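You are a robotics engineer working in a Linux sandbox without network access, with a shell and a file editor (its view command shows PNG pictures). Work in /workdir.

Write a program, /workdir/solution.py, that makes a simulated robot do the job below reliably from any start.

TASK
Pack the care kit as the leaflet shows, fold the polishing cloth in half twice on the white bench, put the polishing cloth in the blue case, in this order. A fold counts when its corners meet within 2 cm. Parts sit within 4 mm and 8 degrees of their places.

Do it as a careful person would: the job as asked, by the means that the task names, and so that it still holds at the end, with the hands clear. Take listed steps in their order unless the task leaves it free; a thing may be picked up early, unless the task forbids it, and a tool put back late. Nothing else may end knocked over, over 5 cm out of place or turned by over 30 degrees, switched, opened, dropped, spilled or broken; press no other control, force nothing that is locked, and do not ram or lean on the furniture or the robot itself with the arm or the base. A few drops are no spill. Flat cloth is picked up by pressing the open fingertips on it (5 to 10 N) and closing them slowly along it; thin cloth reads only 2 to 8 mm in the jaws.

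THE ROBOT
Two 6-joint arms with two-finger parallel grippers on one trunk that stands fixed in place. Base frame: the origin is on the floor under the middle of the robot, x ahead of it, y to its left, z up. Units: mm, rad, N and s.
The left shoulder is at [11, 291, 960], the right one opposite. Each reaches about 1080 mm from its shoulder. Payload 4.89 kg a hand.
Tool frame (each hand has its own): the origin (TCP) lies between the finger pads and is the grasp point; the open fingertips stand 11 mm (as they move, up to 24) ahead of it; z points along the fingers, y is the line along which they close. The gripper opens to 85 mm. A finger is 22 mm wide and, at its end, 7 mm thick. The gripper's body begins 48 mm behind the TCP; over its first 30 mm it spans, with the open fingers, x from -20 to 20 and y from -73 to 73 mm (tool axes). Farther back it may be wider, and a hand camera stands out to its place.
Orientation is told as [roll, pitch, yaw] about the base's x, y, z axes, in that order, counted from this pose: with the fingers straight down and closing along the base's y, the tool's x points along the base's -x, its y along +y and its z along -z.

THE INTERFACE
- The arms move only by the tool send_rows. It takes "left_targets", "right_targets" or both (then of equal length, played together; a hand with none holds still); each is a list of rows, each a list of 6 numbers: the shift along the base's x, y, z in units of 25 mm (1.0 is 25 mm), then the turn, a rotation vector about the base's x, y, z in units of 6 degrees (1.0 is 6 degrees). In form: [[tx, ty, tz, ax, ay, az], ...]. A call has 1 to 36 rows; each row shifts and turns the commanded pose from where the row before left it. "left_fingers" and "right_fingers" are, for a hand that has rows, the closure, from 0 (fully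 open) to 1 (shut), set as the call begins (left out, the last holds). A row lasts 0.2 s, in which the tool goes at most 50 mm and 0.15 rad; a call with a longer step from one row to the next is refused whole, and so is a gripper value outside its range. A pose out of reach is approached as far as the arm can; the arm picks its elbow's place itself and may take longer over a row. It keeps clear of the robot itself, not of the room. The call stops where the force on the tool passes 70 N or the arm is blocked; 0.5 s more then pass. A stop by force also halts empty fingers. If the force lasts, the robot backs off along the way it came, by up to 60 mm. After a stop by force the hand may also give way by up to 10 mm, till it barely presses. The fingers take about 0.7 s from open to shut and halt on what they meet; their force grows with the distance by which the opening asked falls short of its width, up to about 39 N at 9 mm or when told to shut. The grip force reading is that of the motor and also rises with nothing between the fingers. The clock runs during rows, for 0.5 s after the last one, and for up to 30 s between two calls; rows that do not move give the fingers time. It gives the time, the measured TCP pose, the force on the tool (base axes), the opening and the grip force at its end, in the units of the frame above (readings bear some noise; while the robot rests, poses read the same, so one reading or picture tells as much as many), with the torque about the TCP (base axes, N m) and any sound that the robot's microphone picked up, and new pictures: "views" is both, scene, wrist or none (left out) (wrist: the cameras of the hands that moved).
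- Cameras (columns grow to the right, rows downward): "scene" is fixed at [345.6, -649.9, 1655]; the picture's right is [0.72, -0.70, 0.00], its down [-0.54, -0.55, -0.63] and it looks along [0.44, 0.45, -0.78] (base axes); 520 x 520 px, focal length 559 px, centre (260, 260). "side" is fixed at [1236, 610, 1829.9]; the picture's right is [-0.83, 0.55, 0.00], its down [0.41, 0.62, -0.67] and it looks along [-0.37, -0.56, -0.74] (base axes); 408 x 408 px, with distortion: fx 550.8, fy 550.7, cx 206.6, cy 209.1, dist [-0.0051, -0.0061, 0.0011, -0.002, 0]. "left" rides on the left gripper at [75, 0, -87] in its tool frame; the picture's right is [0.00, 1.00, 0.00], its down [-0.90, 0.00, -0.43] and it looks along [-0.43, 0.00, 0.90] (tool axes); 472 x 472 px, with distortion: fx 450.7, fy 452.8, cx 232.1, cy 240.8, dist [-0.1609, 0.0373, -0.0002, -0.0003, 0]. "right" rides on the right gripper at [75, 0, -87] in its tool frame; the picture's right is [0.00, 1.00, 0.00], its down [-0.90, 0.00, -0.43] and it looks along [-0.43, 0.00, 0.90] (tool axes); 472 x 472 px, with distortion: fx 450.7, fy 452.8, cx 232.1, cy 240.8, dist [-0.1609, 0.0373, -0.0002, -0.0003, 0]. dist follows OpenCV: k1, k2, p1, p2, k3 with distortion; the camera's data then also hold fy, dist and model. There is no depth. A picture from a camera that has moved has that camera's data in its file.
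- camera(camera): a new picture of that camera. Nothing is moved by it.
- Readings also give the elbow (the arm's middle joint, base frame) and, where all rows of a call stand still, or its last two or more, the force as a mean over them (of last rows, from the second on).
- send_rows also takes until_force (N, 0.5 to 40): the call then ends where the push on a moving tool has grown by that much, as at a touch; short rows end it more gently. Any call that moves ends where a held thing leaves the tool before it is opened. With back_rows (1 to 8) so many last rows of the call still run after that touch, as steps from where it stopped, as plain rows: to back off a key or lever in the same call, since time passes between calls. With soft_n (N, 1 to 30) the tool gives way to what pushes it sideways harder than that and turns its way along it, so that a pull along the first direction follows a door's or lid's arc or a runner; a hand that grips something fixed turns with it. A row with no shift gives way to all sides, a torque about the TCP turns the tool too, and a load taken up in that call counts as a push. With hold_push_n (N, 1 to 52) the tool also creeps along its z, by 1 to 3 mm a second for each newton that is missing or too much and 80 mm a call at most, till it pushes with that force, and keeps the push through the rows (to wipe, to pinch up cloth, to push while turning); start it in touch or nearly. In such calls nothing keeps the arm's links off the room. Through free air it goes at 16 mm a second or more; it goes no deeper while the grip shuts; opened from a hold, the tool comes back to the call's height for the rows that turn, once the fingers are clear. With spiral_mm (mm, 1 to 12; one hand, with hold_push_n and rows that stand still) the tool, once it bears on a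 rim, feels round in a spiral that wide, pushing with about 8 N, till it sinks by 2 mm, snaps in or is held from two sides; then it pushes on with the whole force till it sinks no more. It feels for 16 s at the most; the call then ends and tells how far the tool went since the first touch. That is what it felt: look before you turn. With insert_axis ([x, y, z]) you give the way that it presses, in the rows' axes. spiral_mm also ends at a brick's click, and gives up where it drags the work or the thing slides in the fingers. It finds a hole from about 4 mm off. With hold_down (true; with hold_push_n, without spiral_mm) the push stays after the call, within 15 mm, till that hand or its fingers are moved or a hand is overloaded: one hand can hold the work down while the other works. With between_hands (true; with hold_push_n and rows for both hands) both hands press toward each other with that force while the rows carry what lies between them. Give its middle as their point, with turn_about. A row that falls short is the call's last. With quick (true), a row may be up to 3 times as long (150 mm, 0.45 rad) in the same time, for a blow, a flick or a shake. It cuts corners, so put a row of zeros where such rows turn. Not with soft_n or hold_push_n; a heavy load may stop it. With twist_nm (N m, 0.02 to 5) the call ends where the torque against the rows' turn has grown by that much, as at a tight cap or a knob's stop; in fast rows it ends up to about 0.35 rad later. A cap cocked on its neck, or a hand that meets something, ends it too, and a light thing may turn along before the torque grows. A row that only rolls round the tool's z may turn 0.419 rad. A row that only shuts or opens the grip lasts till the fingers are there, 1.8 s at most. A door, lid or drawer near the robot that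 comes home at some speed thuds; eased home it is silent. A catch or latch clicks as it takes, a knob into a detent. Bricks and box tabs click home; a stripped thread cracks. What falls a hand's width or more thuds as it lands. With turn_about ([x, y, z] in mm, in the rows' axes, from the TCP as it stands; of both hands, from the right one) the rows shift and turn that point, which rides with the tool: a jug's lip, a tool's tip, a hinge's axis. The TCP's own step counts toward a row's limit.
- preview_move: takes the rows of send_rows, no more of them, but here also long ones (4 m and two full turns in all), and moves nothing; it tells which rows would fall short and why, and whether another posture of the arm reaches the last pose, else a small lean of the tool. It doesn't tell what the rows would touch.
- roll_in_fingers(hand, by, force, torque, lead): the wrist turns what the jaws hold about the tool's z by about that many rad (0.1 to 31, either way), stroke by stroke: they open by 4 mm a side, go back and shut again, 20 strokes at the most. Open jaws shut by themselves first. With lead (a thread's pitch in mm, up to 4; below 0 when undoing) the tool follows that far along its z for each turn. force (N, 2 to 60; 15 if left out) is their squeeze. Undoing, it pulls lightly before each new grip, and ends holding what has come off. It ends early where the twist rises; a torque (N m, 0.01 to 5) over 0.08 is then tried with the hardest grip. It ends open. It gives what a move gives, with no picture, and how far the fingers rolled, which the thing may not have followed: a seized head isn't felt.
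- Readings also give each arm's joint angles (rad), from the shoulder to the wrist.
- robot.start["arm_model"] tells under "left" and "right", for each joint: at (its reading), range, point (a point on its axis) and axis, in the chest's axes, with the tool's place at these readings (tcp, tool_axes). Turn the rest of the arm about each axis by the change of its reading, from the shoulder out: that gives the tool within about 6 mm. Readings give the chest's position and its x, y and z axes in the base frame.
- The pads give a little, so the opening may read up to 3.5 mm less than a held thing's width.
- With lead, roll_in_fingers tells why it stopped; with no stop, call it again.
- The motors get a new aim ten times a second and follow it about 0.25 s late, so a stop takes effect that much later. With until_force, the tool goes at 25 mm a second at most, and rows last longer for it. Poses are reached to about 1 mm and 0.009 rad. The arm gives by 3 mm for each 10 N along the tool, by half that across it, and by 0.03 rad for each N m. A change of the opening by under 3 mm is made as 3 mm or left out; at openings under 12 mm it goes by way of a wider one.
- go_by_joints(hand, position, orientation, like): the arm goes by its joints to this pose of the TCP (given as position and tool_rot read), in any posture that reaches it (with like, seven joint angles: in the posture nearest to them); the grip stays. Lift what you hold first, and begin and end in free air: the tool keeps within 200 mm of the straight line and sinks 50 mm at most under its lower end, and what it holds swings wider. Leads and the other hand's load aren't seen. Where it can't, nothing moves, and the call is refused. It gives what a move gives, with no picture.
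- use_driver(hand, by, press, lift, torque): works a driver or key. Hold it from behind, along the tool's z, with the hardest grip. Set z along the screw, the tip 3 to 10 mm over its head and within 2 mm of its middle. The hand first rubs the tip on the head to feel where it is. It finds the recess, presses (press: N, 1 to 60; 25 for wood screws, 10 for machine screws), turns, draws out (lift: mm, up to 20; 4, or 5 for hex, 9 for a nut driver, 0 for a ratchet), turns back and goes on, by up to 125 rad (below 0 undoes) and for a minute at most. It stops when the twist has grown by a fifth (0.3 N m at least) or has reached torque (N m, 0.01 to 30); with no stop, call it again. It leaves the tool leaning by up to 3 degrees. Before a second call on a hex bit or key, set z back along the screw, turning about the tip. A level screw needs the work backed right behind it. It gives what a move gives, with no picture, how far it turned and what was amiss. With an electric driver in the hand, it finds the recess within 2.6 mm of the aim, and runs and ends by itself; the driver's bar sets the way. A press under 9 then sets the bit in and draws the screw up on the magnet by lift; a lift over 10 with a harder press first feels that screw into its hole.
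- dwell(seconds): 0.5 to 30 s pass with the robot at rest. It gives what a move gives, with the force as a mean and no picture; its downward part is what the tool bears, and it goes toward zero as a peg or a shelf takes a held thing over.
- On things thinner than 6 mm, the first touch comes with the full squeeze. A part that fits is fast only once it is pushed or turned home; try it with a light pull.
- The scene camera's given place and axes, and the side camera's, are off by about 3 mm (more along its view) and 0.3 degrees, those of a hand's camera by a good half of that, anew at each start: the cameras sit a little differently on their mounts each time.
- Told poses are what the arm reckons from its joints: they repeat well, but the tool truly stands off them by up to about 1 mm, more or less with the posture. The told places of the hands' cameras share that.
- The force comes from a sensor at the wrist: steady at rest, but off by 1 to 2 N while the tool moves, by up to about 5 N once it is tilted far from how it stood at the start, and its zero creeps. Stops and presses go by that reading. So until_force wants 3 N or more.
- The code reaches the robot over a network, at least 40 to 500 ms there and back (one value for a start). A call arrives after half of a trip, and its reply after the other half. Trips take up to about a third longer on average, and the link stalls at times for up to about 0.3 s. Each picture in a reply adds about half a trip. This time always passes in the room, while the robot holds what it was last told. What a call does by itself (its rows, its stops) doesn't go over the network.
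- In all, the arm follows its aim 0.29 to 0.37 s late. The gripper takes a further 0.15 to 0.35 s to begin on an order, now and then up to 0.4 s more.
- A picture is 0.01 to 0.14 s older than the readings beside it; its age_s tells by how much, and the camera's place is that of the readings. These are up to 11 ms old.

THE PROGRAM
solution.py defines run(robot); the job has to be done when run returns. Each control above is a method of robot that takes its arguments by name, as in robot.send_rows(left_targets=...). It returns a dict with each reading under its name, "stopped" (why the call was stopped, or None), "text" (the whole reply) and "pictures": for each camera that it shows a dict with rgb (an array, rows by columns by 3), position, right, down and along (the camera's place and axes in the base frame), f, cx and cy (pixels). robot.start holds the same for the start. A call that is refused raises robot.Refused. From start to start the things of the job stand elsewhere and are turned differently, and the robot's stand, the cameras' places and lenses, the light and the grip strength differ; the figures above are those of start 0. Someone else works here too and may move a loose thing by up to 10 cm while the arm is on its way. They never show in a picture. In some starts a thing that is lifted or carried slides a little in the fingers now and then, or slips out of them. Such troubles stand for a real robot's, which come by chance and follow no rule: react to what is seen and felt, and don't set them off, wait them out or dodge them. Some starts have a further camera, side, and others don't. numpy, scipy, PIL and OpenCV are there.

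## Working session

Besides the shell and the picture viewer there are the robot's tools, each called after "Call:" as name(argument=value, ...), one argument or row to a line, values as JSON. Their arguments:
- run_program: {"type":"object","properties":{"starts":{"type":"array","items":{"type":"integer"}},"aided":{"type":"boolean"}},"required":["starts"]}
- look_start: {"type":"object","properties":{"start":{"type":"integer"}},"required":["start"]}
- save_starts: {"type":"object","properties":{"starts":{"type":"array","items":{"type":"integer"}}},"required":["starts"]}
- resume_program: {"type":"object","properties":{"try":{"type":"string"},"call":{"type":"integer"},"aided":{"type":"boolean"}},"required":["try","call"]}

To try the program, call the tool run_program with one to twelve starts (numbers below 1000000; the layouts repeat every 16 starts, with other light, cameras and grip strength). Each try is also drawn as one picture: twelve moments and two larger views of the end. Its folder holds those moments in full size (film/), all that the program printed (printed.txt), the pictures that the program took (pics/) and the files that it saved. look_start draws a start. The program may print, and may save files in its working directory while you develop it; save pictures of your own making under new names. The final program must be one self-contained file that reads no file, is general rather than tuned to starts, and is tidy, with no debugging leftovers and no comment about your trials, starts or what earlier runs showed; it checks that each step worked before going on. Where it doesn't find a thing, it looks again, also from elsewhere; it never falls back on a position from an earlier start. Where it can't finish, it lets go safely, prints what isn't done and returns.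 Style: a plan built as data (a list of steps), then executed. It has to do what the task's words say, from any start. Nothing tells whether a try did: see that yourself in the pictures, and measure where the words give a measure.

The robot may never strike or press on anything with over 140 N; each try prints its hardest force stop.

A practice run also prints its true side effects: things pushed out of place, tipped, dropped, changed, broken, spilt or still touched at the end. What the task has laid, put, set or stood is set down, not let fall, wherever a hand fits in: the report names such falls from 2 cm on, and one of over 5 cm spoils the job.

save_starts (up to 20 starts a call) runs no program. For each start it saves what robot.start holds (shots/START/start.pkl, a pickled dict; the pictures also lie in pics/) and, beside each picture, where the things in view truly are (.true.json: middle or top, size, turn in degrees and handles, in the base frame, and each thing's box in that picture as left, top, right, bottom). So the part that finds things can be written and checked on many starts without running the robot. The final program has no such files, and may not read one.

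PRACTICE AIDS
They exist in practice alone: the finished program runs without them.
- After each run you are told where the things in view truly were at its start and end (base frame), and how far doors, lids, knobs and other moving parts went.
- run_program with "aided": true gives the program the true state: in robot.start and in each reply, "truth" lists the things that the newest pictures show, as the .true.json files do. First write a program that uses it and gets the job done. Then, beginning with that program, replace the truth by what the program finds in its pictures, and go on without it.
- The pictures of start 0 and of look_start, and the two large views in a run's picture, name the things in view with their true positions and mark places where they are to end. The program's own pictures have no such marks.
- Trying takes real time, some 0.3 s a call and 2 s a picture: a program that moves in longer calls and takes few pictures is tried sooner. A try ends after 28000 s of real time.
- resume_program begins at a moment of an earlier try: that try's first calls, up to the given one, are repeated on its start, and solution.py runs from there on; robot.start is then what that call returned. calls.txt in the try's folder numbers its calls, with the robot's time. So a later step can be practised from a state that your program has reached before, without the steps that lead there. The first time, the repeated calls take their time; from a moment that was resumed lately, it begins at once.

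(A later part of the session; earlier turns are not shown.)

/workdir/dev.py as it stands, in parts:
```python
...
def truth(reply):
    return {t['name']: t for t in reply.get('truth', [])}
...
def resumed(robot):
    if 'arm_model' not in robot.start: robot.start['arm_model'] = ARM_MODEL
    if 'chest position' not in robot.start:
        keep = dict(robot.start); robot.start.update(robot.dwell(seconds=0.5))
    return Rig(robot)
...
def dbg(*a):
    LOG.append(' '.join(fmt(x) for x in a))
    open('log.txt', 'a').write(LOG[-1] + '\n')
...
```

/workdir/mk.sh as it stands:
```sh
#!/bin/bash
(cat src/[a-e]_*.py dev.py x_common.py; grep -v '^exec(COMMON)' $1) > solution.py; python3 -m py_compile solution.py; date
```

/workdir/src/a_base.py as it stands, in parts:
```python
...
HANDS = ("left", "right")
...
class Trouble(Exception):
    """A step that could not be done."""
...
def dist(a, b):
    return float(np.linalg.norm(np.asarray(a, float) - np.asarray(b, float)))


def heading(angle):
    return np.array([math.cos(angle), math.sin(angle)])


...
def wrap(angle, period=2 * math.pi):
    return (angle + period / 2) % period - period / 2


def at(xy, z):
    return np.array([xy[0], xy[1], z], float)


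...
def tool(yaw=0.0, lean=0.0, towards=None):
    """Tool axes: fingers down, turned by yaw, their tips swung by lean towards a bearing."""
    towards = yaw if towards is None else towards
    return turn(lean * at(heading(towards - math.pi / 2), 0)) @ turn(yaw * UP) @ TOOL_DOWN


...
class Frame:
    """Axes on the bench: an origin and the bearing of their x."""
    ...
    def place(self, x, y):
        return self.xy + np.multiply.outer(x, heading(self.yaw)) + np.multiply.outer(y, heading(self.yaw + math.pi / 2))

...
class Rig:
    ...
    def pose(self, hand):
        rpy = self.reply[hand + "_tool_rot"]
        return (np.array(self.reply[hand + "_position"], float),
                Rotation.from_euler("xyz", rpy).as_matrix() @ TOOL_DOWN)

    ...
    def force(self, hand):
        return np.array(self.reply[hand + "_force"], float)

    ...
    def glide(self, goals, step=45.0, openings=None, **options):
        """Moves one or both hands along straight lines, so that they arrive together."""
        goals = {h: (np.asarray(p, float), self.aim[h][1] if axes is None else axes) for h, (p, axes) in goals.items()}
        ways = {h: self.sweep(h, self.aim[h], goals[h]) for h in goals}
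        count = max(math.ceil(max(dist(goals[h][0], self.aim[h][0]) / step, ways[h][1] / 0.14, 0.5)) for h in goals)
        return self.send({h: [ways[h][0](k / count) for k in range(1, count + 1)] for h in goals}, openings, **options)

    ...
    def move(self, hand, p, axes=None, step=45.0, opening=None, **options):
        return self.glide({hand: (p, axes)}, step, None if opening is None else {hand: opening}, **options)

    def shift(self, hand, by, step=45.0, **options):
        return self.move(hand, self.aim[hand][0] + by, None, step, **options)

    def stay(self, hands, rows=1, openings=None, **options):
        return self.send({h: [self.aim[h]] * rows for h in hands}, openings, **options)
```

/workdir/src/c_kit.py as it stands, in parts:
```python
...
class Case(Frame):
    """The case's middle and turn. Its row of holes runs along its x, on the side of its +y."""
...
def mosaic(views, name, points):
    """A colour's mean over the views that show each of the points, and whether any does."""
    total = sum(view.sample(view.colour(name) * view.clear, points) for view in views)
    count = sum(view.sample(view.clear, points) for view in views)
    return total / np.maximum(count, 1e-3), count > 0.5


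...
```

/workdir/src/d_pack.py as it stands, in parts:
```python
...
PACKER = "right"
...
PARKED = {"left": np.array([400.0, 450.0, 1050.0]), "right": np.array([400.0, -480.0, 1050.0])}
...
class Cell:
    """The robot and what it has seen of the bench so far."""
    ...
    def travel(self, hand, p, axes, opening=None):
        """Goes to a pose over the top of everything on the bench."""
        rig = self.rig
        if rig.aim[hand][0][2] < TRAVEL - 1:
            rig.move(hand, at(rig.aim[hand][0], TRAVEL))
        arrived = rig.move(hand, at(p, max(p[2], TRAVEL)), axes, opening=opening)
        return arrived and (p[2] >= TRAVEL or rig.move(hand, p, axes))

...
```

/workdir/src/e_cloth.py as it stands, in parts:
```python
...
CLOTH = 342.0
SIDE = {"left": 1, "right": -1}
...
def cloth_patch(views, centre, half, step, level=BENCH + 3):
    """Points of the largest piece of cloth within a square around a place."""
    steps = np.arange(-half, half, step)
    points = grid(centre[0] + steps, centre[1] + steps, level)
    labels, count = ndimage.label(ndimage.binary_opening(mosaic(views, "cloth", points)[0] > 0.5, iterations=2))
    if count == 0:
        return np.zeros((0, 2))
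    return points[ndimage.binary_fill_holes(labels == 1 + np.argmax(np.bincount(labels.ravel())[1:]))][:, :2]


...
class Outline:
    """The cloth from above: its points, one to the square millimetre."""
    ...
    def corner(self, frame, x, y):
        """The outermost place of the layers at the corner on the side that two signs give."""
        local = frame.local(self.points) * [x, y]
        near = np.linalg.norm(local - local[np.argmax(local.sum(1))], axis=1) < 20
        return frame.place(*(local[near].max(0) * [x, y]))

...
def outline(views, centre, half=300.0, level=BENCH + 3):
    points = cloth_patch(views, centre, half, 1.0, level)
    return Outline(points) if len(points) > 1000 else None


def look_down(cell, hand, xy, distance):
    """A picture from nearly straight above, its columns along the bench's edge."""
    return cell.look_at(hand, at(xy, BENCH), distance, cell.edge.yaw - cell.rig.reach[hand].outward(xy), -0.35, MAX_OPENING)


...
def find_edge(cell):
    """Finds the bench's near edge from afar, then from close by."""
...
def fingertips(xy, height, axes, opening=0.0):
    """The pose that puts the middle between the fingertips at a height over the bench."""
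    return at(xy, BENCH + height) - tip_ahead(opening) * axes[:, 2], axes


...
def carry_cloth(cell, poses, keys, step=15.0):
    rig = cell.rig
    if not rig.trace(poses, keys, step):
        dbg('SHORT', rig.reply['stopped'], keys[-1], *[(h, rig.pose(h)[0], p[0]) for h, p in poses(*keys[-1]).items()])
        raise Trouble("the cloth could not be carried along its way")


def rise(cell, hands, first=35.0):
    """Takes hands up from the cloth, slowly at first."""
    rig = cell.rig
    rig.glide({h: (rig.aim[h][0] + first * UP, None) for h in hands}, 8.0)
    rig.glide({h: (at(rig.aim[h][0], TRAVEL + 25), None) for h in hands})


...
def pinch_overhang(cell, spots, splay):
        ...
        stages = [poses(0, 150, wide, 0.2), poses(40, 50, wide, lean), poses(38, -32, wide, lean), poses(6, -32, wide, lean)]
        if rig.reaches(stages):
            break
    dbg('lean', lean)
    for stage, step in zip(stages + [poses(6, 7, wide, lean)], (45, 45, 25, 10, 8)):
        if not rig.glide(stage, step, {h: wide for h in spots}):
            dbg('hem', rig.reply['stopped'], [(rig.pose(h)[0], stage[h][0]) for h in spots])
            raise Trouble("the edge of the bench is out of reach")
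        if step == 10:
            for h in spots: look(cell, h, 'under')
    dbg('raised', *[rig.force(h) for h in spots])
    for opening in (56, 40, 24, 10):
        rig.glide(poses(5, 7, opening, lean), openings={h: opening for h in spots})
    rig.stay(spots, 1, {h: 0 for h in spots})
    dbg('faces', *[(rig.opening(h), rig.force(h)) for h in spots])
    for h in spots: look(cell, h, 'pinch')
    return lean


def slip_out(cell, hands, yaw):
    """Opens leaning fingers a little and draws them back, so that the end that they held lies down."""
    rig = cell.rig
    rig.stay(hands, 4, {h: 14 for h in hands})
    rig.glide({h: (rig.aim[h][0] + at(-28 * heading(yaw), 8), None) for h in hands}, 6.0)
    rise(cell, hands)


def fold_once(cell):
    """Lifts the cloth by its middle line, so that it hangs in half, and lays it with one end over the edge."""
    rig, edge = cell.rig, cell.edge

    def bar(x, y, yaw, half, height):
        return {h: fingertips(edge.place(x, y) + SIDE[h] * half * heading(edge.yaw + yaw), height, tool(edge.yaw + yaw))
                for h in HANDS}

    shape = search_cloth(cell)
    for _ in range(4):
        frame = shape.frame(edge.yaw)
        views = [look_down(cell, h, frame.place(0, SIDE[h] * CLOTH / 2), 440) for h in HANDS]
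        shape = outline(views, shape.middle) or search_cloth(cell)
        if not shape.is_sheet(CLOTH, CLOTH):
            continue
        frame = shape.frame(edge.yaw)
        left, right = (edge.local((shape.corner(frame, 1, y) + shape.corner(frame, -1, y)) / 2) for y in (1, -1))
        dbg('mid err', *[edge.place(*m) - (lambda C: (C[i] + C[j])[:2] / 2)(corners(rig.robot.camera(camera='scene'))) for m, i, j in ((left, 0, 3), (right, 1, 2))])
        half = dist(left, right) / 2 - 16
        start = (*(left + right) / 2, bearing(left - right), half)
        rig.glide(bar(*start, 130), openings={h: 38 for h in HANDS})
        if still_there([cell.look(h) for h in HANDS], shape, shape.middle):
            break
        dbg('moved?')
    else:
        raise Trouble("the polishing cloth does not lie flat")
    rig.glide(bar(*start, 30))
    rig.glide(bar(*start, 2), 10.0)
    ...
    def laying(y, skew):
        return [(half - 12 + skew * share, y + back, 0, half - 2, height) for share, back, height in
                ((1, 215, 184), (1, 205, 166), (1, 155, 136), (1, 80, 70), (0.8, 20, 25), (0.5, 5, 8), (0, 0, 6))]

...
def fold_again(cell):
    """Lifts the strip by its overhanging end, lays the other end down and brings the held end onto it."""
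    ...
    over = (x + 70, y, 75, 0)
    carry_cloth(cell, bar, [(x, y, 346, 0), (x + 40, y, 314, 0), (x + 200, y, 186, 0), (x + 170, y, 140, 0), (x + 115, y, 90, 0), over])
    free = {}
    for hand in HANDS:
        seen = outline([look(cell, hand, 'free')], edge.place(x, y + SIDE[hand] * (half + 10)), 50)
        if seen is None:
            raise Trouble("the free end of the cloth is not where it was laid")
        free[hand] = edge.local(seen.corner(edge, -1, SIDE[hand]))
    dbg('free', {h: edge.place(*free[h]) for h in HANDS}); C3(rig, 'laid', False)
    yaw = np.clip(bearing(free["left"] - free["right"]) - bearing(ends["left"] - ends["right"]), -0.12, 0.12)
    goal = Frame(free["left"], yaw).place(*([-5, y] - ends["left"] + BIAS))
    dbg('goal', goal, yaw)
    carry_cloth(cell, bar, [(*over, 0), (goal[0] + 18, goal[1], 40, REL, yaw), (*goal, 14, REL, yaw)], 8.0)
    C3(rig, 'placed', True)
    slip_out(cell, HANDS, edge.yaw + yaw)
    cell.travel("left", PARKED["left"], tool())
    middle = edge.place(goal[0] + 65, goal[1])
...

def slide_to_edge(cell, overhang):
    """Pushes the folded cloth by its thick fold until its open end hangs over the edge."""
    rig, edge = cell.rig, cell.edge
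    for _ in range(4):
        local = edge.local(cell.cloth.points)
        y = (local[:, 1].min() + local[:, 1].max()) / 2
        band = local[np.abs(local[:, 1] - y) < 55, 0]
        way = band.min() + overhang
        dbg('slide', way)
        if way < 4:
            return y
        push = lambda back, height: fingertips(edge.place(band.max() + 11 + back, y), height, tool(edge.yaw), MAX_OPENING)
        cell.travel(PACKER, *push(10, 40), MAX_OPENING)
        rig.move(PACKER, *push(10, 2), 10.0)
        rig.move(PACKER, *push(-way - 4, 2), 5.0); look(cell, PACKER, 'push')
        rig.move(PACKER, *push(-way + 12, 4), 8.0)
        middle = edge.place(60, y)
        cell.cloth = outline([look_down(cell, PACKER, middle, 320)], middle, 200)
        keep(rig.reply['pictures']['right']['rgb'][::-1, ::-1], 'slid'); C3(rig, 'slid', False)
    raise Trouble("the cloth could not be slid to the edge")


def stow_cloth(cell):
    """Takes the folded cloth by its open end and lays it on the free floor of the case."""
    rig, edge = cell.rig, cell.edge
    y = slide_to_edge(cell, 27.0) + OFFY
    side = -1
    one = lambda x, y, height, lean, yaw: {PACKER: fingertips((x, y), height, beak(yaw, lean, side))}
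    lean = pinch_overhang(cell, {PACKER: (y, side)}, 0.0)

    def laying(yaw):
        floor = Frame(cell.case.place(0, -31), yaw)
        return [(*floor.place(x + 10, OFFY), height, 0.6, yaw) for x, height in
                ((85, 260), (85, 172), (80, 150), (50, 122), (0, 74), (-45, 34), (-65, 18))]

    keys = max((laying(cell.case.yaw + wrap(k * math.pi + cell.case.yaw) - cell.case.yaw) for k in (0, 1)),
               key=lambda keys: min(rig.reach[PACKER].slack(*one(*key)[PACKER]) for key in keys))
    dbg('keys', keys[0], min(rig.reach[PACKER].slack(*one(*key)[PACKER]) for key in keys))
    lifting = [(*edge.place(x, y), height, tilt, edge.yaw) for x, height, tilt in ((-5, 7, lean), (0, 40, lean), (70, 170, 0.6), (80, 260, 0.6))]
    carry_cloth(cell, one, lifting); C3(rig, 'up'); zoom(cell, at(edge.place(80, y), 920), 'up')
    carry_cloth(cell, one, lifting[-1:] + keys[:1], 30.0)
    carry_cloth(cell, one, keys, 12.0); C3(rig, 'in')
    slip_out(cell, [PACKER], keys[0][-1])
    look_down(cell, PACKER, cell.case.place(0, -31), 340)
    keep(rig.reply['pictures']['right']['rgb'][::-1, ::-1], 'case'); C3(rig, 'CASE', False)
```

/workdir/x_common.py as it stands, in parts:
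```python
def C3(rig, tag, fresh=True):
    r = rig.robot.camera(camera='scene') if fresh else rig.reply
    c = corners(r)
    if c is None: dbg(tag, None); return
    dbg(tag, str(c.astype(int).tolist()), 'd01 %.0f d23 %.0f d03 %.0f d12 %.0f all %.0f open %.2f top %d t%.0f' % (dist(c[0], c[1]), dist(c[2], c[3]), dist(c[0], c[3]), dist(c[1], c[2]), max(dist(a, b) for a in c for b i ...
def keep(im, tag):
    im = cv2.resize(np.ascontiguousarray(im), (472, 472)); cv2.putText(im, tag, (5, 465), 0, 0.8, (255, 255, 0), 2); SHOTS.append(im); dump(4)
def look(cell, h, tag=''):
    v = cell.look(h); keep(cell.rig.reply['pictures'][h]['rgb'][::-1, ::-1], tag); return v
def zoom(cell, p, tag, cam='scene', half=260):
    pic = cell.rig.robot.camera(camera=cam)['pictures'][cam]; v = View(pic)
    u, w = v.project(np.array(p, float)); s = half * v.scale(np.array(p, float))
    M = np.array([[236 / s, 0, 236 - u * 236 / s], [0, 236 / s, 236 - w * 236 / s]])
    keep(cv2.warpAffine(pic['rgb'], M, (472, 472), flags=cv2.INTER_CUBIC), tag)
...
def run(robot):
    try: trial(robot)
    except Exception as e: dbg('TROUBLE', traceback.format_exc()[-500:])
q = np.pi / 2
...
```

View /workdir/runs/026_start16/sheet.png

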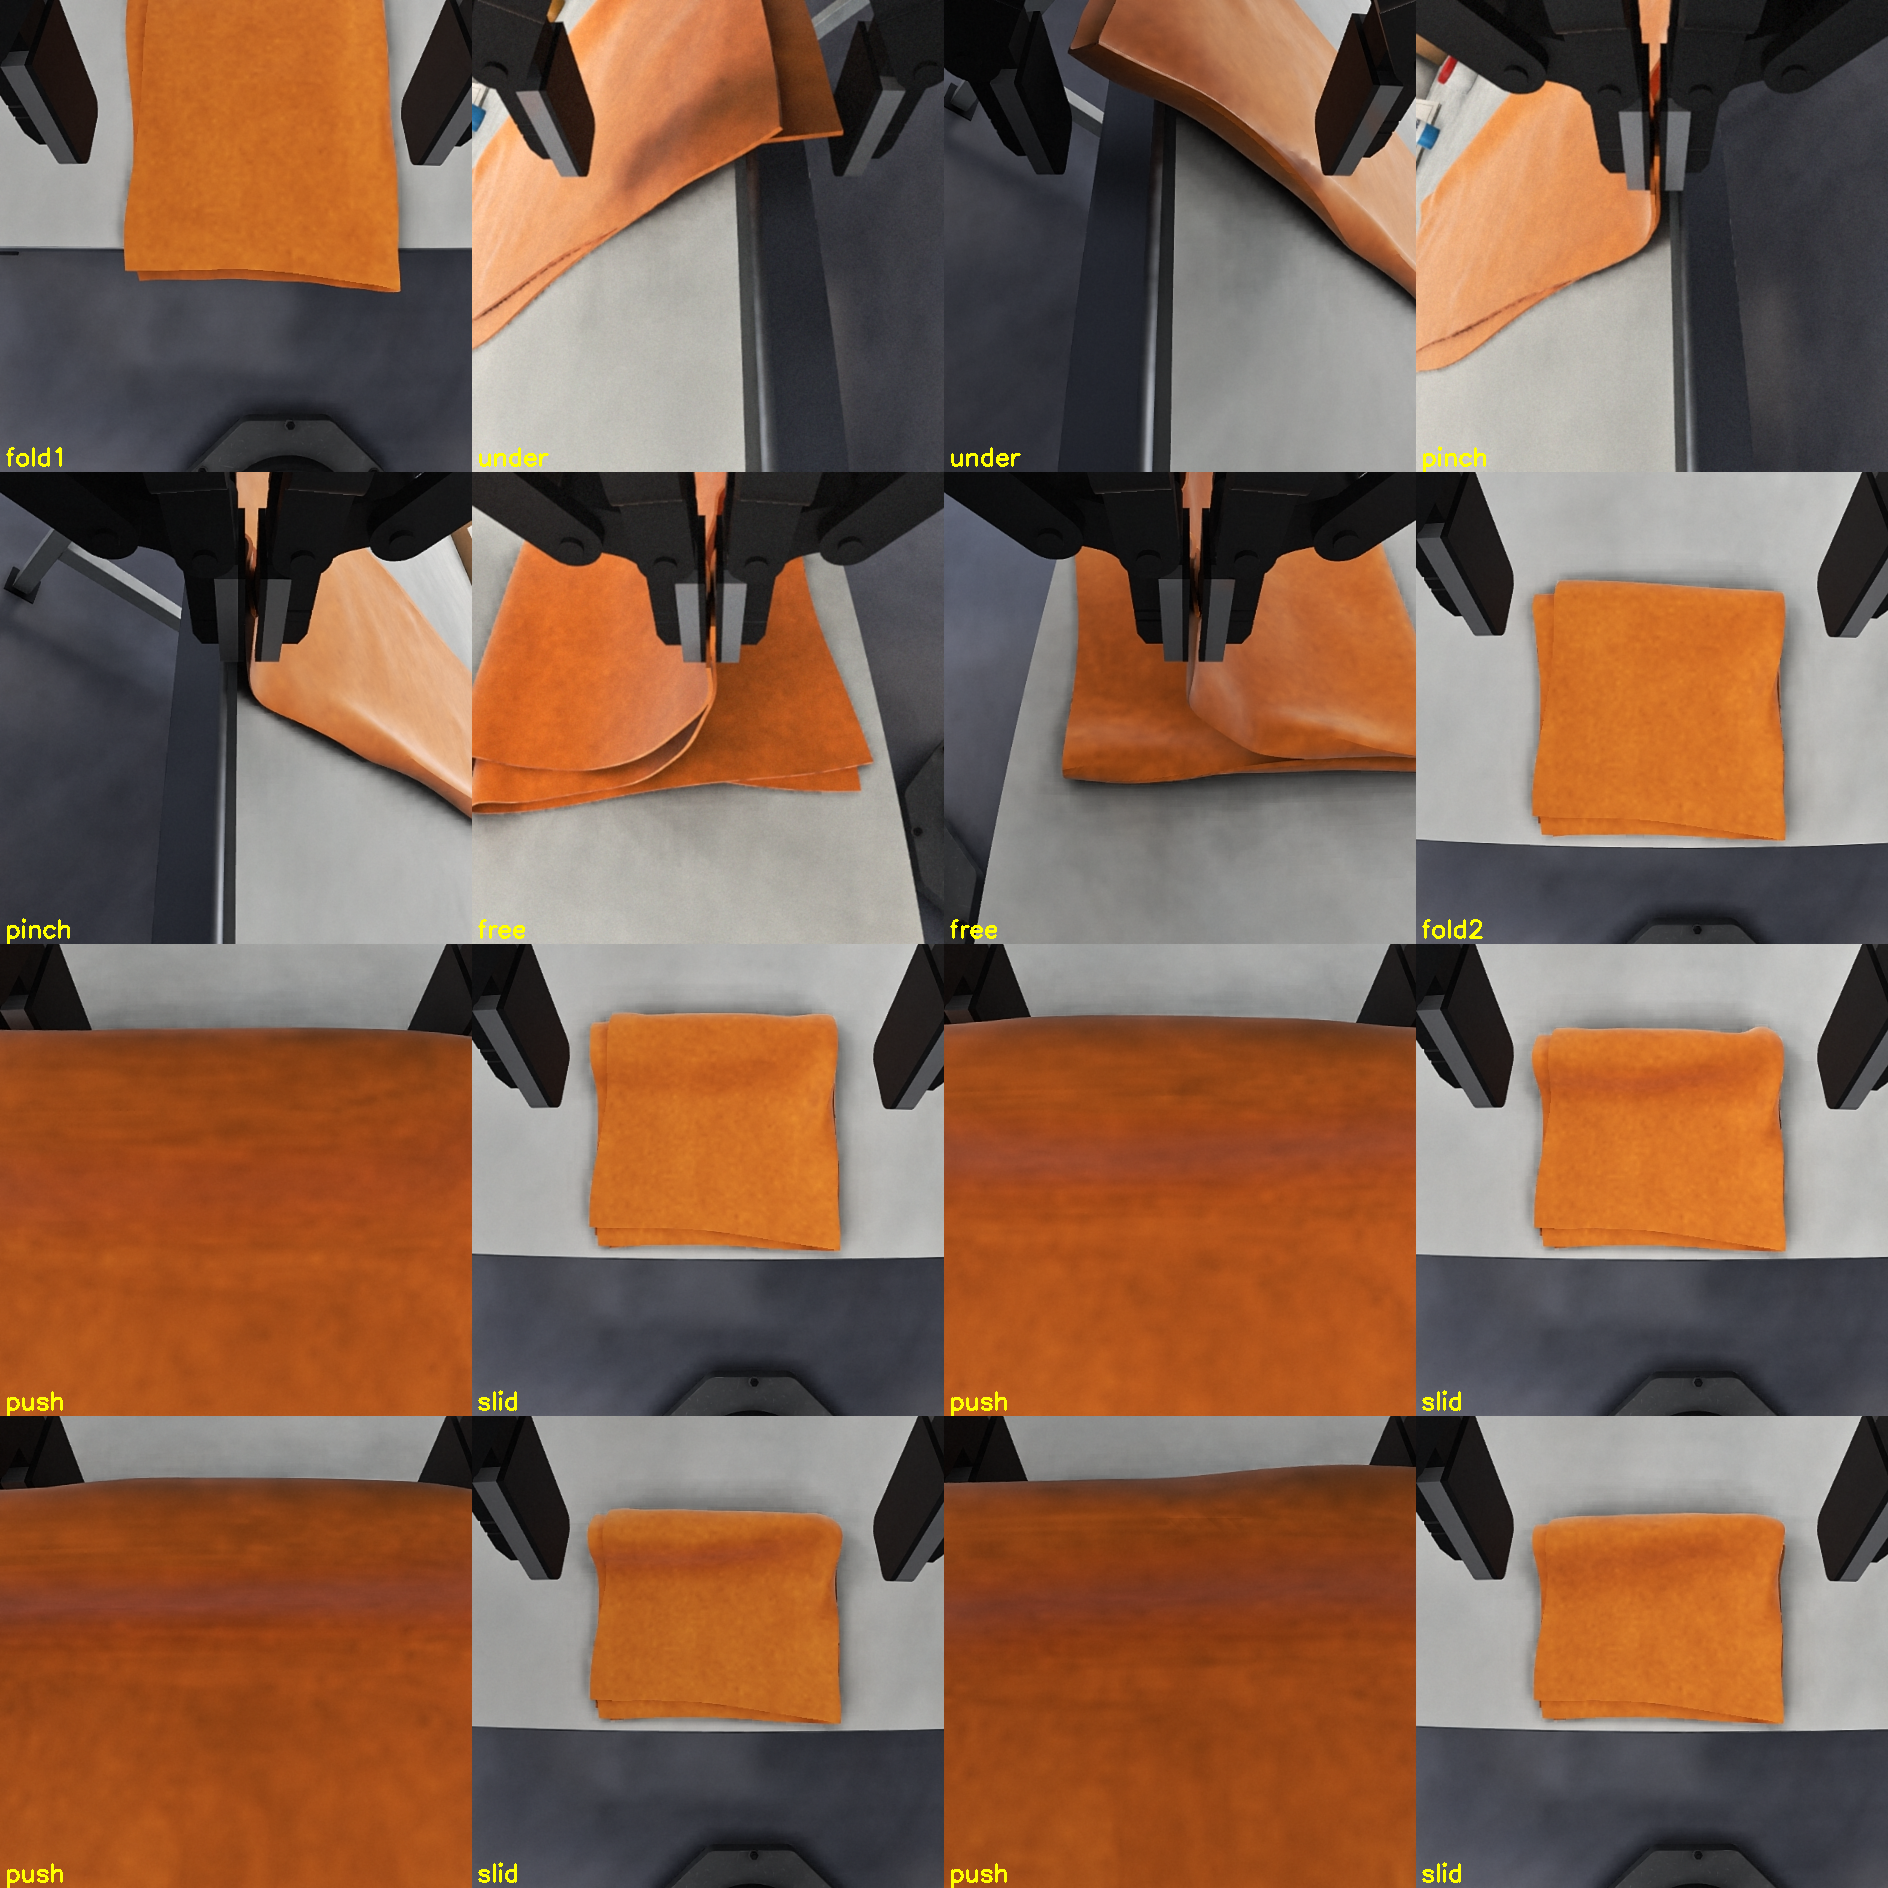

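View /workdir/runs/026_start20/sheet.png

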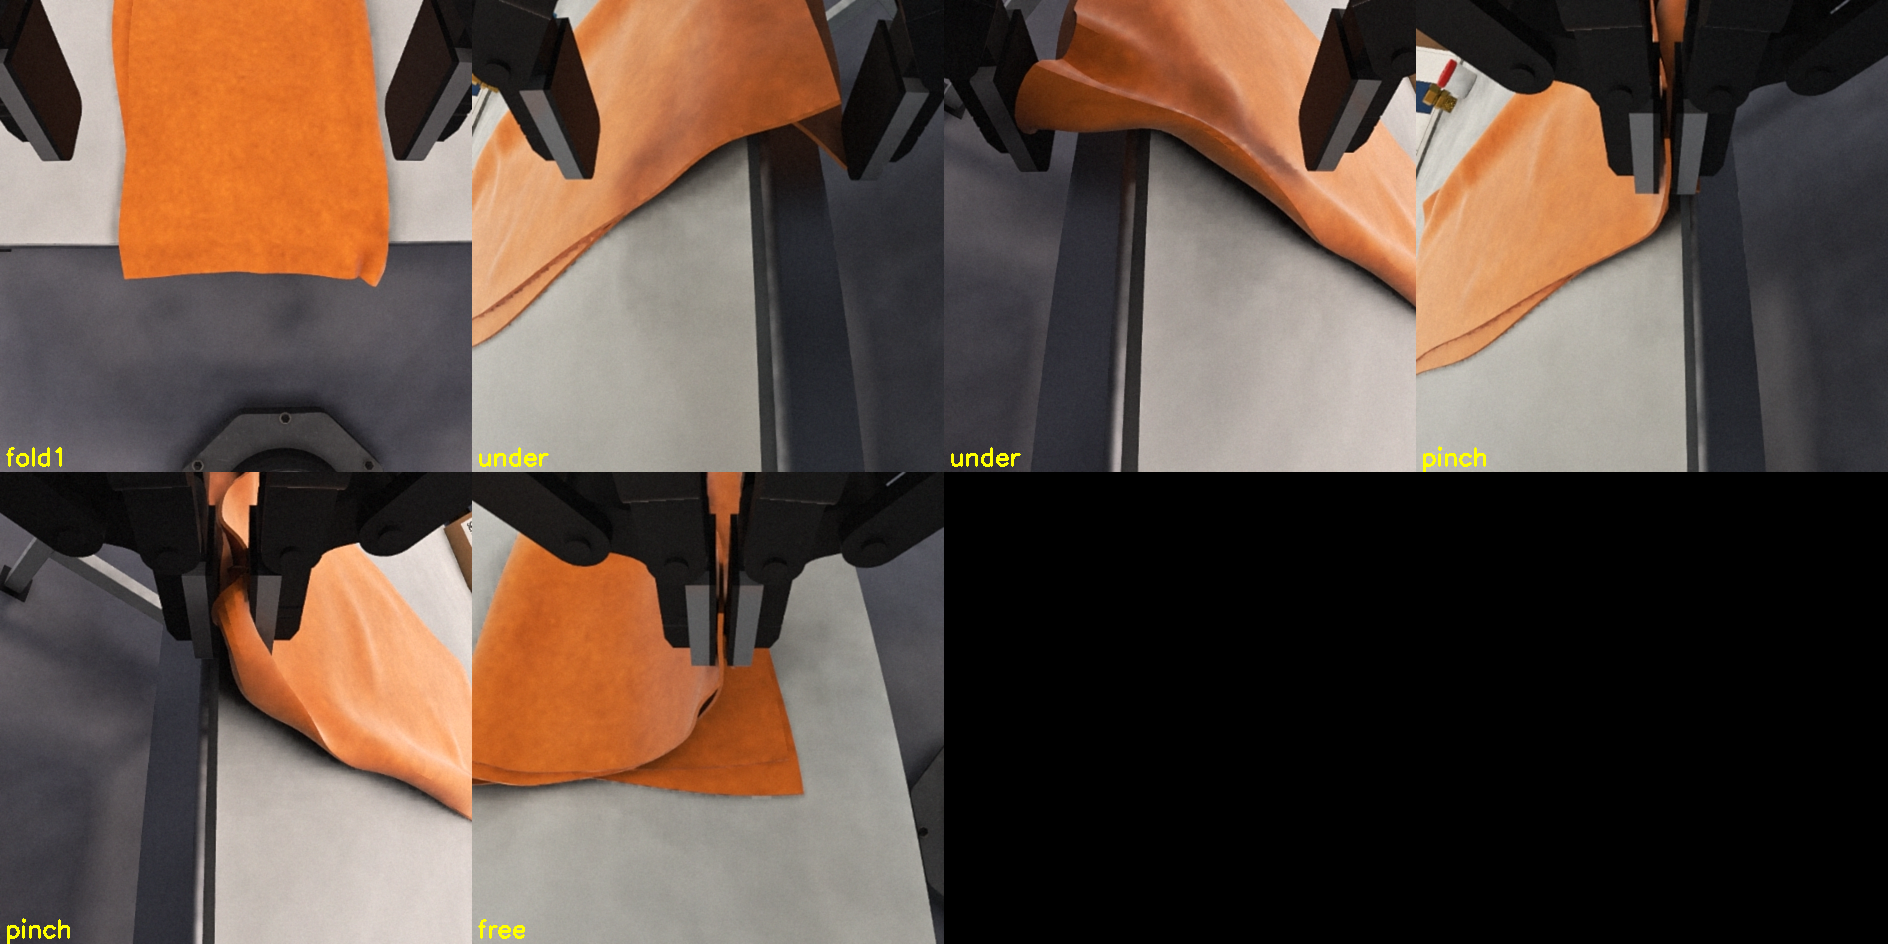

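```bash
cd /workdir && python3 - <<'E'
s=open('src/e_cloth.py').read()
s=s.replace('''    labels, count = ndimage.label(ndimage.binary_opening(mosaic(views, "cloth", points)[0] > 0.5, iterations=2))''',
'''    cloth = np.max([mosaic([view], "cloth", points)[0] for view in views], 0) > 0.5
    labels, count = ndimage.label(ndimage.binary_opening(cloth, iterations=2))''')
s=s.replace('''        left, right = (edge.local((shape.corner(frame, 1, y) + shape.corner(frame, -1, y)) / 2) for y in (1, -1))
''','''        left, right = (edge.local(np.mean([outline([view], shape.middle).corner(frame, x, y) for x in (1, -1)], 0))
                       for view, y in zip(views, (1, -1)))
''')
s=s.replace('''        half = dist(left, right) / 2 - 16
''','''        half = CLOTH / 2 - 14
''')
s=s.replace('''(half - 12 + skew * share''','''(half - OVER + skew * share''')
i=s.index('def slip_out'); j=s.index('def fold_once')
s=s[:i]+'''def slip_out(cell, hands, yaw):
    """Raises the upper of two leaning fingers and draws both back, so that the end that they held lies down."""
    rig = cell.rig
    upward = {h: rig.aim[h][1][:, 1] * np.sign(rig.aim[h][1][2, 1]) for h in hands}
    rig.glide({h: (rig.aim[h][0] + 11 * upward[h], None) for h in hands}, 4.0, {h: 26 for h in hands})
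    rig.glide({h: (rig.aim[h][0] + at(-32 * heading(yaw), 4), None) for h in hands}, 6.0)
    rise(cell, hands)


'''+s[j:]
i=s.index('    x = 10\n'); j=s.index("    dbg('free', {h")
s=s[:i]+'''    x = 25
    carry_cloth(cell, bar, [(-5, y, 7, lean), (0, y, 40, 0.6), (60, y, 200, 0.2), (70, y, 300, 0), (50, y, 335, 0), (x, y, 346, 0)])
    rig.robot.dwell(seconds=1.5)
    C3(rig, 'hang')
    over = (x + 80 + DRAG, y, 75, 0)
    carry_cloth(cell, bar, [(x, y, 346, 0), (x + 40, y, 314, 0), (x + 200, y, 186, 0)] + [(x + 280, y, 110, 0)] * (DRAG > 0) + [(x + 170 + DRAG, y, 130, 0), (x + 115 + DRAG, y, 90, 0), over])
    free = {}
    for hand in HANDS:
        seen = outline([look(cell, hand, 'free')], edge.place(over[0] - 85, y + SIDE[hand] * (half + 10)), 70)
        if seen is None:
            raise Trouble("the free end of the cloth is not where it was laid")
        free[hand] = edge.local(seen.corner(edge, -1, SIDE[hand]))
'''+s[j:]
s=s.replace("Outline(points) if len(points) > 1000","Outline(points) if len(points) > 500")
s=s.replace('''        if step == 10:
            for h in spots: look(cell, h, 'under')
''','''        if step == 10: look(cell, 'left', 'under')
''').replace('''    for h in spots: look(cell, h, 'pinch')
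''','')
i=s.index('def slide_to_edge')
s=s[:i]+'''def stow_cloth(cell):
    """Takes the folded cloth by its thick fold and lays it on the free floor of the case."""
    rig, edge = cell.rig, cell.edge
    frame = cell.cloth.frame(edge.yaw)
    local = frame.local(cell.cloth.points)
    fold = local[np.abs(local[:, 1] - OFFY) < 12, 0].max()
    pin = fold + 5 - WIDE

    def straddle(opening, height):
        """One fingertip stays on the cloth; the other, behind the fold, reaches down to the bench."""
        axes = tool(frame.yaw + math.pi / 2, -0.1, frame.yaw)
        return fingertips(frame.place(pin + opening / 2, OFFY), height, axes, opening)

    cell.travel(PACKER, *straddle(WIDE, 50), WIDE)
    rig.move(PACKER, *straddle(WIDE, 8), 10.0)
    rig.stay([PACKER], 5, hold_push_n=PUSH); dbg('pressed', rig.pose(PACKER)[0], rig.force(PACKER)); look(cell, PACKER, 'pressed')
    was = WIDE
    for opening in [*range(WIDE - 8, 12, -8), 0]:
        rig.move(PACKER, rig.aim[PACKER][0] - at((was - max(opening, 8)) / 2 * heading(frame.yaw), 0), opening=opening, hold_push_n=PUSH)
        was = opening
    rig.stay([PACKER], 4, hold_push_n=PUSH); dbg('shut', rig.opening(PACKER), rig.pose(PACKER)[0]); look(cell, PACKER, 'got'); C3(rig, 'got', False)
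    one = lambda x, y, height, yaw: {PACKER: fingertips((x, y), height, tool(yaw + math.pi / 2))}

    def laying(yaw):
        floor = Frame(cell.case.place(0, -31), yaw)
        return [(*floor.place(x, OFFY), height, yaw) for x, height in
                ((-95, 260), (-95, 165), (-88, 138), (-55, 112), (-5, 68), (40, 30), (62, 16), (68, 12))]

    ways = [laying(wrap(cell.case.yaw + k * math.pi)) for k in (0, 1)]
    slack = lambda keys: min(rig.reach[PACKER].slack(*one(*key)[PACKER]) for key in keys)
    keys = max(ways, key=lambda keys: min(slack(keys), 20) - abs(keys[0][-1]))
    dbg('keys', keys[0], slack(keys))
    lifting = [(*frame.place(pin + x, OFFY), height, frame.yaw) for x, height in ((4, 12), (-5, 40), (-60, 150), (-70, 260))]
    rig.move(PACKER, *one(*lifting[0])[PACKER], 8.0)
    carry_cloth(cell, one, lifting); C3(rig, 'up'); zoom(cell, at(lifting[-1], 920), 'up')
    carry_cloth(cell, one, lifting[-1:] + keys[:1], 25.0)
    rig.robot.dwell(seconds=1.0)
    carry_cloth(cell, one, keys, 12.0); C3(rig, 'in')
    for opening in (18, 30, 42):
        rig.shift(PACKER, at(5 * heading(keys[0][-1]), 0), opening=opening)
    rise(cell, [PACKER])
    look_down(cell, PACKER, cell.case.place(0, -31), 340)
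    keep(rig.reply['pictures']['right']['rgb'][::-1, ::-1], 'case'); C3(rig, 'CASE', False)
'''
open('src/e_cloth.py','w').write(s)
x=open('x_common.py').read()
i=x.index("    dbg(tag, str(c.astype(int).tolist())"); j=x.index('def keep')
x=x[:i]+'''    rel = (c[1:] - c[0]).astype(int).tolist(); T = truth(r)['polishing cloth']
    dbg(tag, str(c[0].astype(int).tolist()), str(rel).replace(' ', ''), 'd01 %.0f d23 %.0f d03 %.0f d12 %.0f ALL %.0f open %.2f top %d' % (dist(c[0], c[1]), dist(c[2], c[3]), dist(c[0], c[3]), dist(c[1], c[2]), max(dist(a, b) for a in c for b in c), T['lies_open'], T['top_z'])); return c
'''+x[j:]
x=x.replace("traceback.format_exc()[-500:]","str(e) if isinstance(e, Trouble) else traceback.format_exc()[-500:]")
open('x_common.py','w').write(x)
E
cat > e21.py <<'E'
def trial(robot):
    global SKEWS, BIAS, REL, OFFY, OVER, DRAG, WIDE, PUSH
    resumed(robot); cell = Cell(robot); rig = cell.rig
    rig.glide({h: (PARKED[h], tool()) for h in HANDS})
    r = robot.camera(camera='scene'); T0 = truth(r); edge = T0['white bench']['top'][0] - 357
    cc = T0['care case']; cell.case = Case(np.array(cc['centre'][:2]), np.radians(cc['yaw']))
    skew, DRAG, OFFY, WIDE, PUSH = {815: (45, 0, 0, 46, 5), 700: (60, 20, 0, 36, 5), 771: (45, 20, 15, 58, 5), 740: (30, 0, 15, 36, 3), 656: (80, 0, 15, 46, 7), 787: (45, 20, 0, 46, 3), 750: (30, 0, 0, 58, 7)}[int(cc['centre'][0])]
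    SKEWS = [s for s in (80, 60, 45, 30, 15, 0) if s <= skew]; BIAS = np.array([1, -3]); REL = 0.8; OVER = 14; dbg('variant', skew, DRAG, OFFY, WIDE, PUSH)
    find_edge(cell); dbg('edge', cell.edge.xy[0] - edge, cell.edge.yaw * 100)
    fold_once(cell); fold_again(cell); stow_cloth(cell)
E
cat > logs.sh <<'E'
#!/bin/bash
for d in runs/$1_*; do echo "== $d"; grep -E "${2:-.}" $d/log.txt; done
E
chmod +x logs.sh; ./mk.sh e21.py
```

```text
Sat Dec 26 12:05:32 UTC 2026
```

Call:
run_program(
  starts=[16,18,20,22,23,26],
  aided=true,
)

```text
start 16: the program ran to its end; ended at 195 s after 93 calls; force stops 0; side effects: none; picture: runs/027_start16/film.png
truly, at the start (base frame, mm): care case middle [815.0, -401.0, 752.0], turned -85.0 degrees; glass cleaner bottle middle [970.0, -164.0, 778.0], turned -120.0 degrees; brass gland middle [699.0, -196.0, 759.0], turned -137.0 degrees; grease tub middle [870.0, -186.0, 758.0], turned 66.0 degrees; stopping plug middle [612.0, -363.0, 754.0], turned 4.0 degrees; drying capsule middle [622.0, -228.0, 761.0], turned 98.0 degrees; touch-up paint pot middle [768.0, -155.0, 758.0], turned 46.0 degrees; polishing cloth middle [798.0, 104.0, 741.0], its own corners [[606.0, 265.0, 741.0], [640.0, -77.0, 741.0], [980.0, -50.0, 741.0], [947.0, 291.0, 741.0]], 100% lying open; white bench top [907.0, -50.0, 740.0], turned -90.0 degrees; blue case top [784.0, -404.0, 744.0], turned -85.0 degrees
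truly, at the end (base frame, mm): care case middle [815.0, -401.0, 752.0], turned -85.0 degrees; glass cleaner bottle middle [970.0, -164.0, 778.0], turned -120.0 degrees; brass gland middle [699.0, -196.0, 759.0], turned -137.0 degrees; grease tub middle [870.0, -186.0, 758.0], turned 66.0 degrees; stopping plug middle [612.0, -363.0, 754.0], turned 4.0 degrees; drying capsule middle [622.0, -228.0, 761.0], turned 98.0 degrees; touch-up paint pot middle [768.0, -155.0, 758.0], turned 46.0 degrees; polishing cloth middle [789.0, -413.0, 753.0], its own corners [[826.0, -346.0, 745.0], [868.0, -344.0, 766.0], [861.0, -329.0, 765.0], [863.0, -334.0, 745.0]], 23% lying open; white bench top [907.0, -50.0, 740.0], turned -90.0 degrees; blue case top [784.0, -404.0, 744.0], turned -85.0 degrees

start 18: the program ran to its end; ended at 229 s after 93 calls; force stops 0; side effects: none; picture: runs/027_start18/film.png
truly, at the start (base frame, mm): care case middle [700.0, -385.0, 752.0], turned 85.0 degrees; glass cleaner bottle middle [508.0, -124.0, 778.0], turned -10.0 degrees; brass gland middle [578.0, -185.0, 759.0], turned -127.0 degrees; grease tub middle [732.0, -196.0, 758.0], turned 38.0 degrees; stopping plug middle [501.0, -244.0, 754.0], turned 58.0 degrees; drying capsule middle [671.0, -187.0, 761.0], turned 70.0 degrees; touch-up paint pot middle [767.0, -131.0, 758.0], turned -59.0 degrees; polishing cloth middle [673.0, 155.0, 741.0], its own corners [[532.0, 362.0, 741.0], [471.0, 24.0, 741.0], [806.0, -43.0, 741.0], [867.0, 295.0, 741.0]], 100% lying open; white bench top [807.0, 0.0, 740.0], turned -90.0 degrees; blue case top [731.0, -387.0, 744.0], turned 85.0 degrees
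truly, at the end (base frame, mm): care case middle [700.0, -385.0, 752.0], turned 85.0 degrees; glass cleaner bottle middle [508.0, -124.0, 778.0], turned -10.0 degrees; brass gland middle [578.0, -185.0, 759.0], turned -127.0 degrees; grease tub middle [732.0, -196.0, 758.0], turned 38.0 degrees; stopping plug middle [501.0, -244.0, 754.0], turned 58.0 degrees; drying capsule middle [671.0, -187.0, 761.0], turned 70.0 degrees; touch-up paint pot middle [767.0, -131.0, 758.0], turned -59.0 degrees; polishing cloth middle [719.0, -351.0, 760.0], its own corners [[779.0, -297.0, 745.0], [786.0, -306.0, 757.0], [654.0, -197.0, 741.0], [762.0, -309.0, 745.0]], 25% lying open; white bench top [807.0, 0.0, 740.0], turned -90.0 degrees; blue case top [731.0, -387.0, 744.0], turned 85.0 degrees; leaflet middle [1029.0, -158.0, 873.0], turned -100.0 degrees

start 20: the program ran to its end; ended at 229 s after 95 calls; force stops 0; side effects: none; picture: runs/027_start20/film.png
truly, at the start (base frame, mm): care case middle [771.0, -457.0, 752.0], turned -157.0 degrees; glass cleaner bottle middle [796.0, -159.0, 778.0], turned 46.0 degrees; brass gland middle [953.0, -210.0, 759.0], turned -60.0 degrees; grease tub middle [892.0, -194.0, 758.0], turned -55.0 degrees; stopping plug middle [663.0, -172.0, 754.0], turned -176.0 degrees; drying capsule middle [667.0, -226.0, 761.0], turned 141.0 degrees; touch-up paint pot middle [809.0, -236.0, 758.0], turned 78.0 degrees; polishing cloth middle [768.0, 102.0, 741.0], its own corners [[569.0, 254.0, 741.0], [618.0, -86.0, 741.0], [957.0, -44.0, 741.0], [908.0, 296.0, 741.0]], 100% lying open; white bench top [907.0, -50.0, 740.0], turned -90.0 degrees; blue case top [759.0, -429.0, 744.0], turned -157.0 degrees
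truly, at the end (base frame, mm): care case middle [771.0, -457.0, 752.0], turned -157.0 degrees; glass cleaner bottle middle [796.0, -159.0, 778.0], turned 46.0 degrees; brass gland middle [953.0, -210.0, 759.0], turned -60.0 degrees; grease tub middle [892.0, -194.0, 758.0], turned -55.0 degrees; stopping plug middle [663.0, -172.0, 754.0], turned -176.0 degrees; drying capsule middle [667.0, -226.0, 761.0], turned 141.0 degrees; touch-up paint pot middle [809.0, -236.0, 758.0], turned 78.0 degrees; polishing cloth middle [744.0, -426.0, 761.0], its own corners [[670.0, -384.0, 746.0], [684.0, -383.0, 755.0], [709.0, -471.0, 745.0], [705.0, -317.0, 775.0]], 22% lying open; white bench top [907.0, -50.0, 740.0], turned -90.0 degrees; blue case top [759.0, -429.0, 744.0], turned -157.0 degrees

start 22: the program ran to its end; ended at 189 s after 91 calls; force stops 0; side effects: none; picture: runs/027_start22/film.png
truly, at the start (base frame, mm): care case middle [740.0, -456.0, 752.0], turned -23.0 degrees; glass cleaner bottle middle [768.0, -183.0, 778.0], turned 35.0 degrees; brass gland middle [574.0, -163.0, 759.0], turned -7.0 degrees; grease tub middle [964.0, -234.0, 758.0], turned 131.0 degrees; stopping plug middle [858.0, -147.0, 754.0], turned -122.0 degrees; drying capsule middle [864.0, -227.0, 761.0], turned -180.0 degrees; touch-up paint pot middle [685.0, -150.0, 758.0], turned -164.0 degrees; polishing cloth middle [777.0, 79.0, 741.0], its own corners [[591.0, 247.0, 741.0], [612.0, -96.0, 741.0], [953.0, -82.0, 741.0], [933.0, 261.0, 741.0]], 100% lying open; white bench top [907.0, -50.0, 740.0], turned -90.0 degrees; blue case top [728.0, -485.0, 744.0], turned -23.0 degrees
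truly, at the end (base frame, mm): care case middle [740.0, -456.0, 752.0], turned -23.0 degrees; glass cleaner bottle middle [768.0, -183.0, 778.0], turned 35.0 degrees; brass gland middle [574.0, -163.0, 759.0], turned -7.0 degrees; grease tub middle [964.0, -234.0, 758.0], turned 131.0 degrees; stopping plug middle [858.0, -147.0, 754.0], turned -122.0 degrees; drying capsule middle [864.0, -227.0, 761.0], turned -180.0 degrees; touch-up paint pot middle [685.0, -150.0, 758.0], turned -164.0 degrees; polishing cloth middle [739.0, -478.0, 754.0], its own corners [[689.0, -383.0, 745.0], [705.0, -380.0, 756.0], [684.0, -385.0, 761.0], [688.0, -378.0, 755.0]], 24% lying open; white bench top [907.0, -50.0, 740.0], turned -90.0 degrees; blue case top [728.0, -485.0, 744.0], turned -23.0 degrees

start 23: the program ran to its end; ended at 196 s after 94 calls; force stops 0; side effects: none; picture: runs/027_start23/film.png
truly, at the start (base frame, mm): care case middle [656.0, -445.0, 752.0], turned 1.0 degrees; glass cleaner bottle middle [845.0, -246.0, 778.0], turned -112.0 degrees; brass gland middle [688.0, -246.0, 759.0], turned 56.0 degrees; grease tub middle [819.0, -182.0, 758.0], turned -77.0 degrees; stopping plug middle [733.0, -193.0, 754.0], turned 159.0 degrees; drying capsule middle [868.0, -390.0, 761.0], turned 100.0 degrees; touch-up paint pot middle [559.0, -234.0, 758.0], turned 43.0 degrees; polishing cloth middle [650.0, 48.0, 741.0], its own corners [[459.0, 209.0, 741.0], [491.0, -132.0, 741.0], [832.0, -107.0, 741.0], [800.0, 235.0, 741.0]], 100% lying open; white bench top [807.0, -100.0, 740.0], turned -90.0 degrees; blue case top [656.0, -476.0, 744.0], turned 1.0 degrees; leaflet middle [996.0, -98.0, 873.0], turned -93.0 degrees
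truly, at the end (base frame, mm): care case middle [656.0, -445.0, 752.0], turned 1.0 degrees; glass cleaner bottle middle [845.0, -246.0, 778.0], turned -112.0 degrees; brass gland middle [688.0, -246.0, 759.0], turned 56.0 degrees; grease tub middle [819.0, -182.0, 758.0], turned -77.0 degrees; stopping plug middle [733.0, -193.0, 754.0], turned 159.0 degrees; drying capsule middle [868.0, -390.0, 761.0], turned 100.0 degrees; touch-up paint pot middle [559.0, -234.0, 758.0], turned 43.0 degrees; polishing cloth middle [665.0, -477.0, 749.0], its own corners [[583.0, -394.0, 745.0], [587.0, -396.0, 750.0], [574.0, -406.0, 745.0], [586.0, -398.0, 747.0]], 25% lying open; white bench top [807.0, -100.0, 740.0], turned -90.0 degrees; blue case top [656.0, -476.0, 744.0], turned 1.0 degrees

start 26: the program ran to its end; ended at 222 s after 94 calls; force stops 0; side effects: none; picture: runs/027_start26/film.png
truly, at the start (base frame, mm): care case middle [787.0, -443.0, 752.0], turned -58.0 degrees; glass cleaner bottle middle [735.0, -148.0, 778.0], turned 52.0 degrees; brass gland middle [733.0, -204.0, 759.0], turned 12.0 degrees; grease tub middle [856.0, -201.0, 758.0], turned 126.0 degrees; stopping plug middle [604.0, -200.0, 754.0], turned -104.0 degrees; drying capsule middle [579.0, -109.0, 761.0], turned 105.0 degrees; touch-up paint pot middle [790.0, -187.0, 758.0], turned 89.0 degrees; polishing cloth middle [790.0, 59.0, 741.0], its own corners [[604.0, 226.0, 741.0], [626.0, -117.0, 741.0], [967.0, -101.0, 741.0], [945.0, 242.0, 741.0]], 100% lying open; white bench top [907.0, -50.0, 740.0], turned -90.0 degrees; blue case top [760.0, -460.0, 744.0], turned -58.0 degrees
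truly, at the end (base frame, mm): care case middle [787.0, -443.0, 752.0], turned -58.0 degrees; glass cleaner bottle middle [735.0, -148.0, 778.0], turned 52.0 degrees; brass gland middle [733.0, -204.0, 759.0], turned 12.0 degrees; grease tub middle [856.0, -201.0, 758.0], turned 126.0 degrees; stopping plug middle [604.0, -200.0, 754.0], turned -104.0 degrees; drying capsule middle [579.0, -109.0, 761.0], turned 105.0 degrees; touch-up paint pot middle [790.0, -187.0, 758.0], turned 89.0 degrees; polishing cloth middle [764.0, -466.0, 751.0], its own corners [[771.0, -345.0, 745.0], [798.0, -359.0, 747.0], [783.0, -354.0, 747.0], [765.0, -366.0, 752.0]], 25% lying open; white bench top [907.0, -50.0, 740.0], turned -90.0 degrees; blue case top [760.0, -460.0, 744.0], turned -58.0 degrees
```

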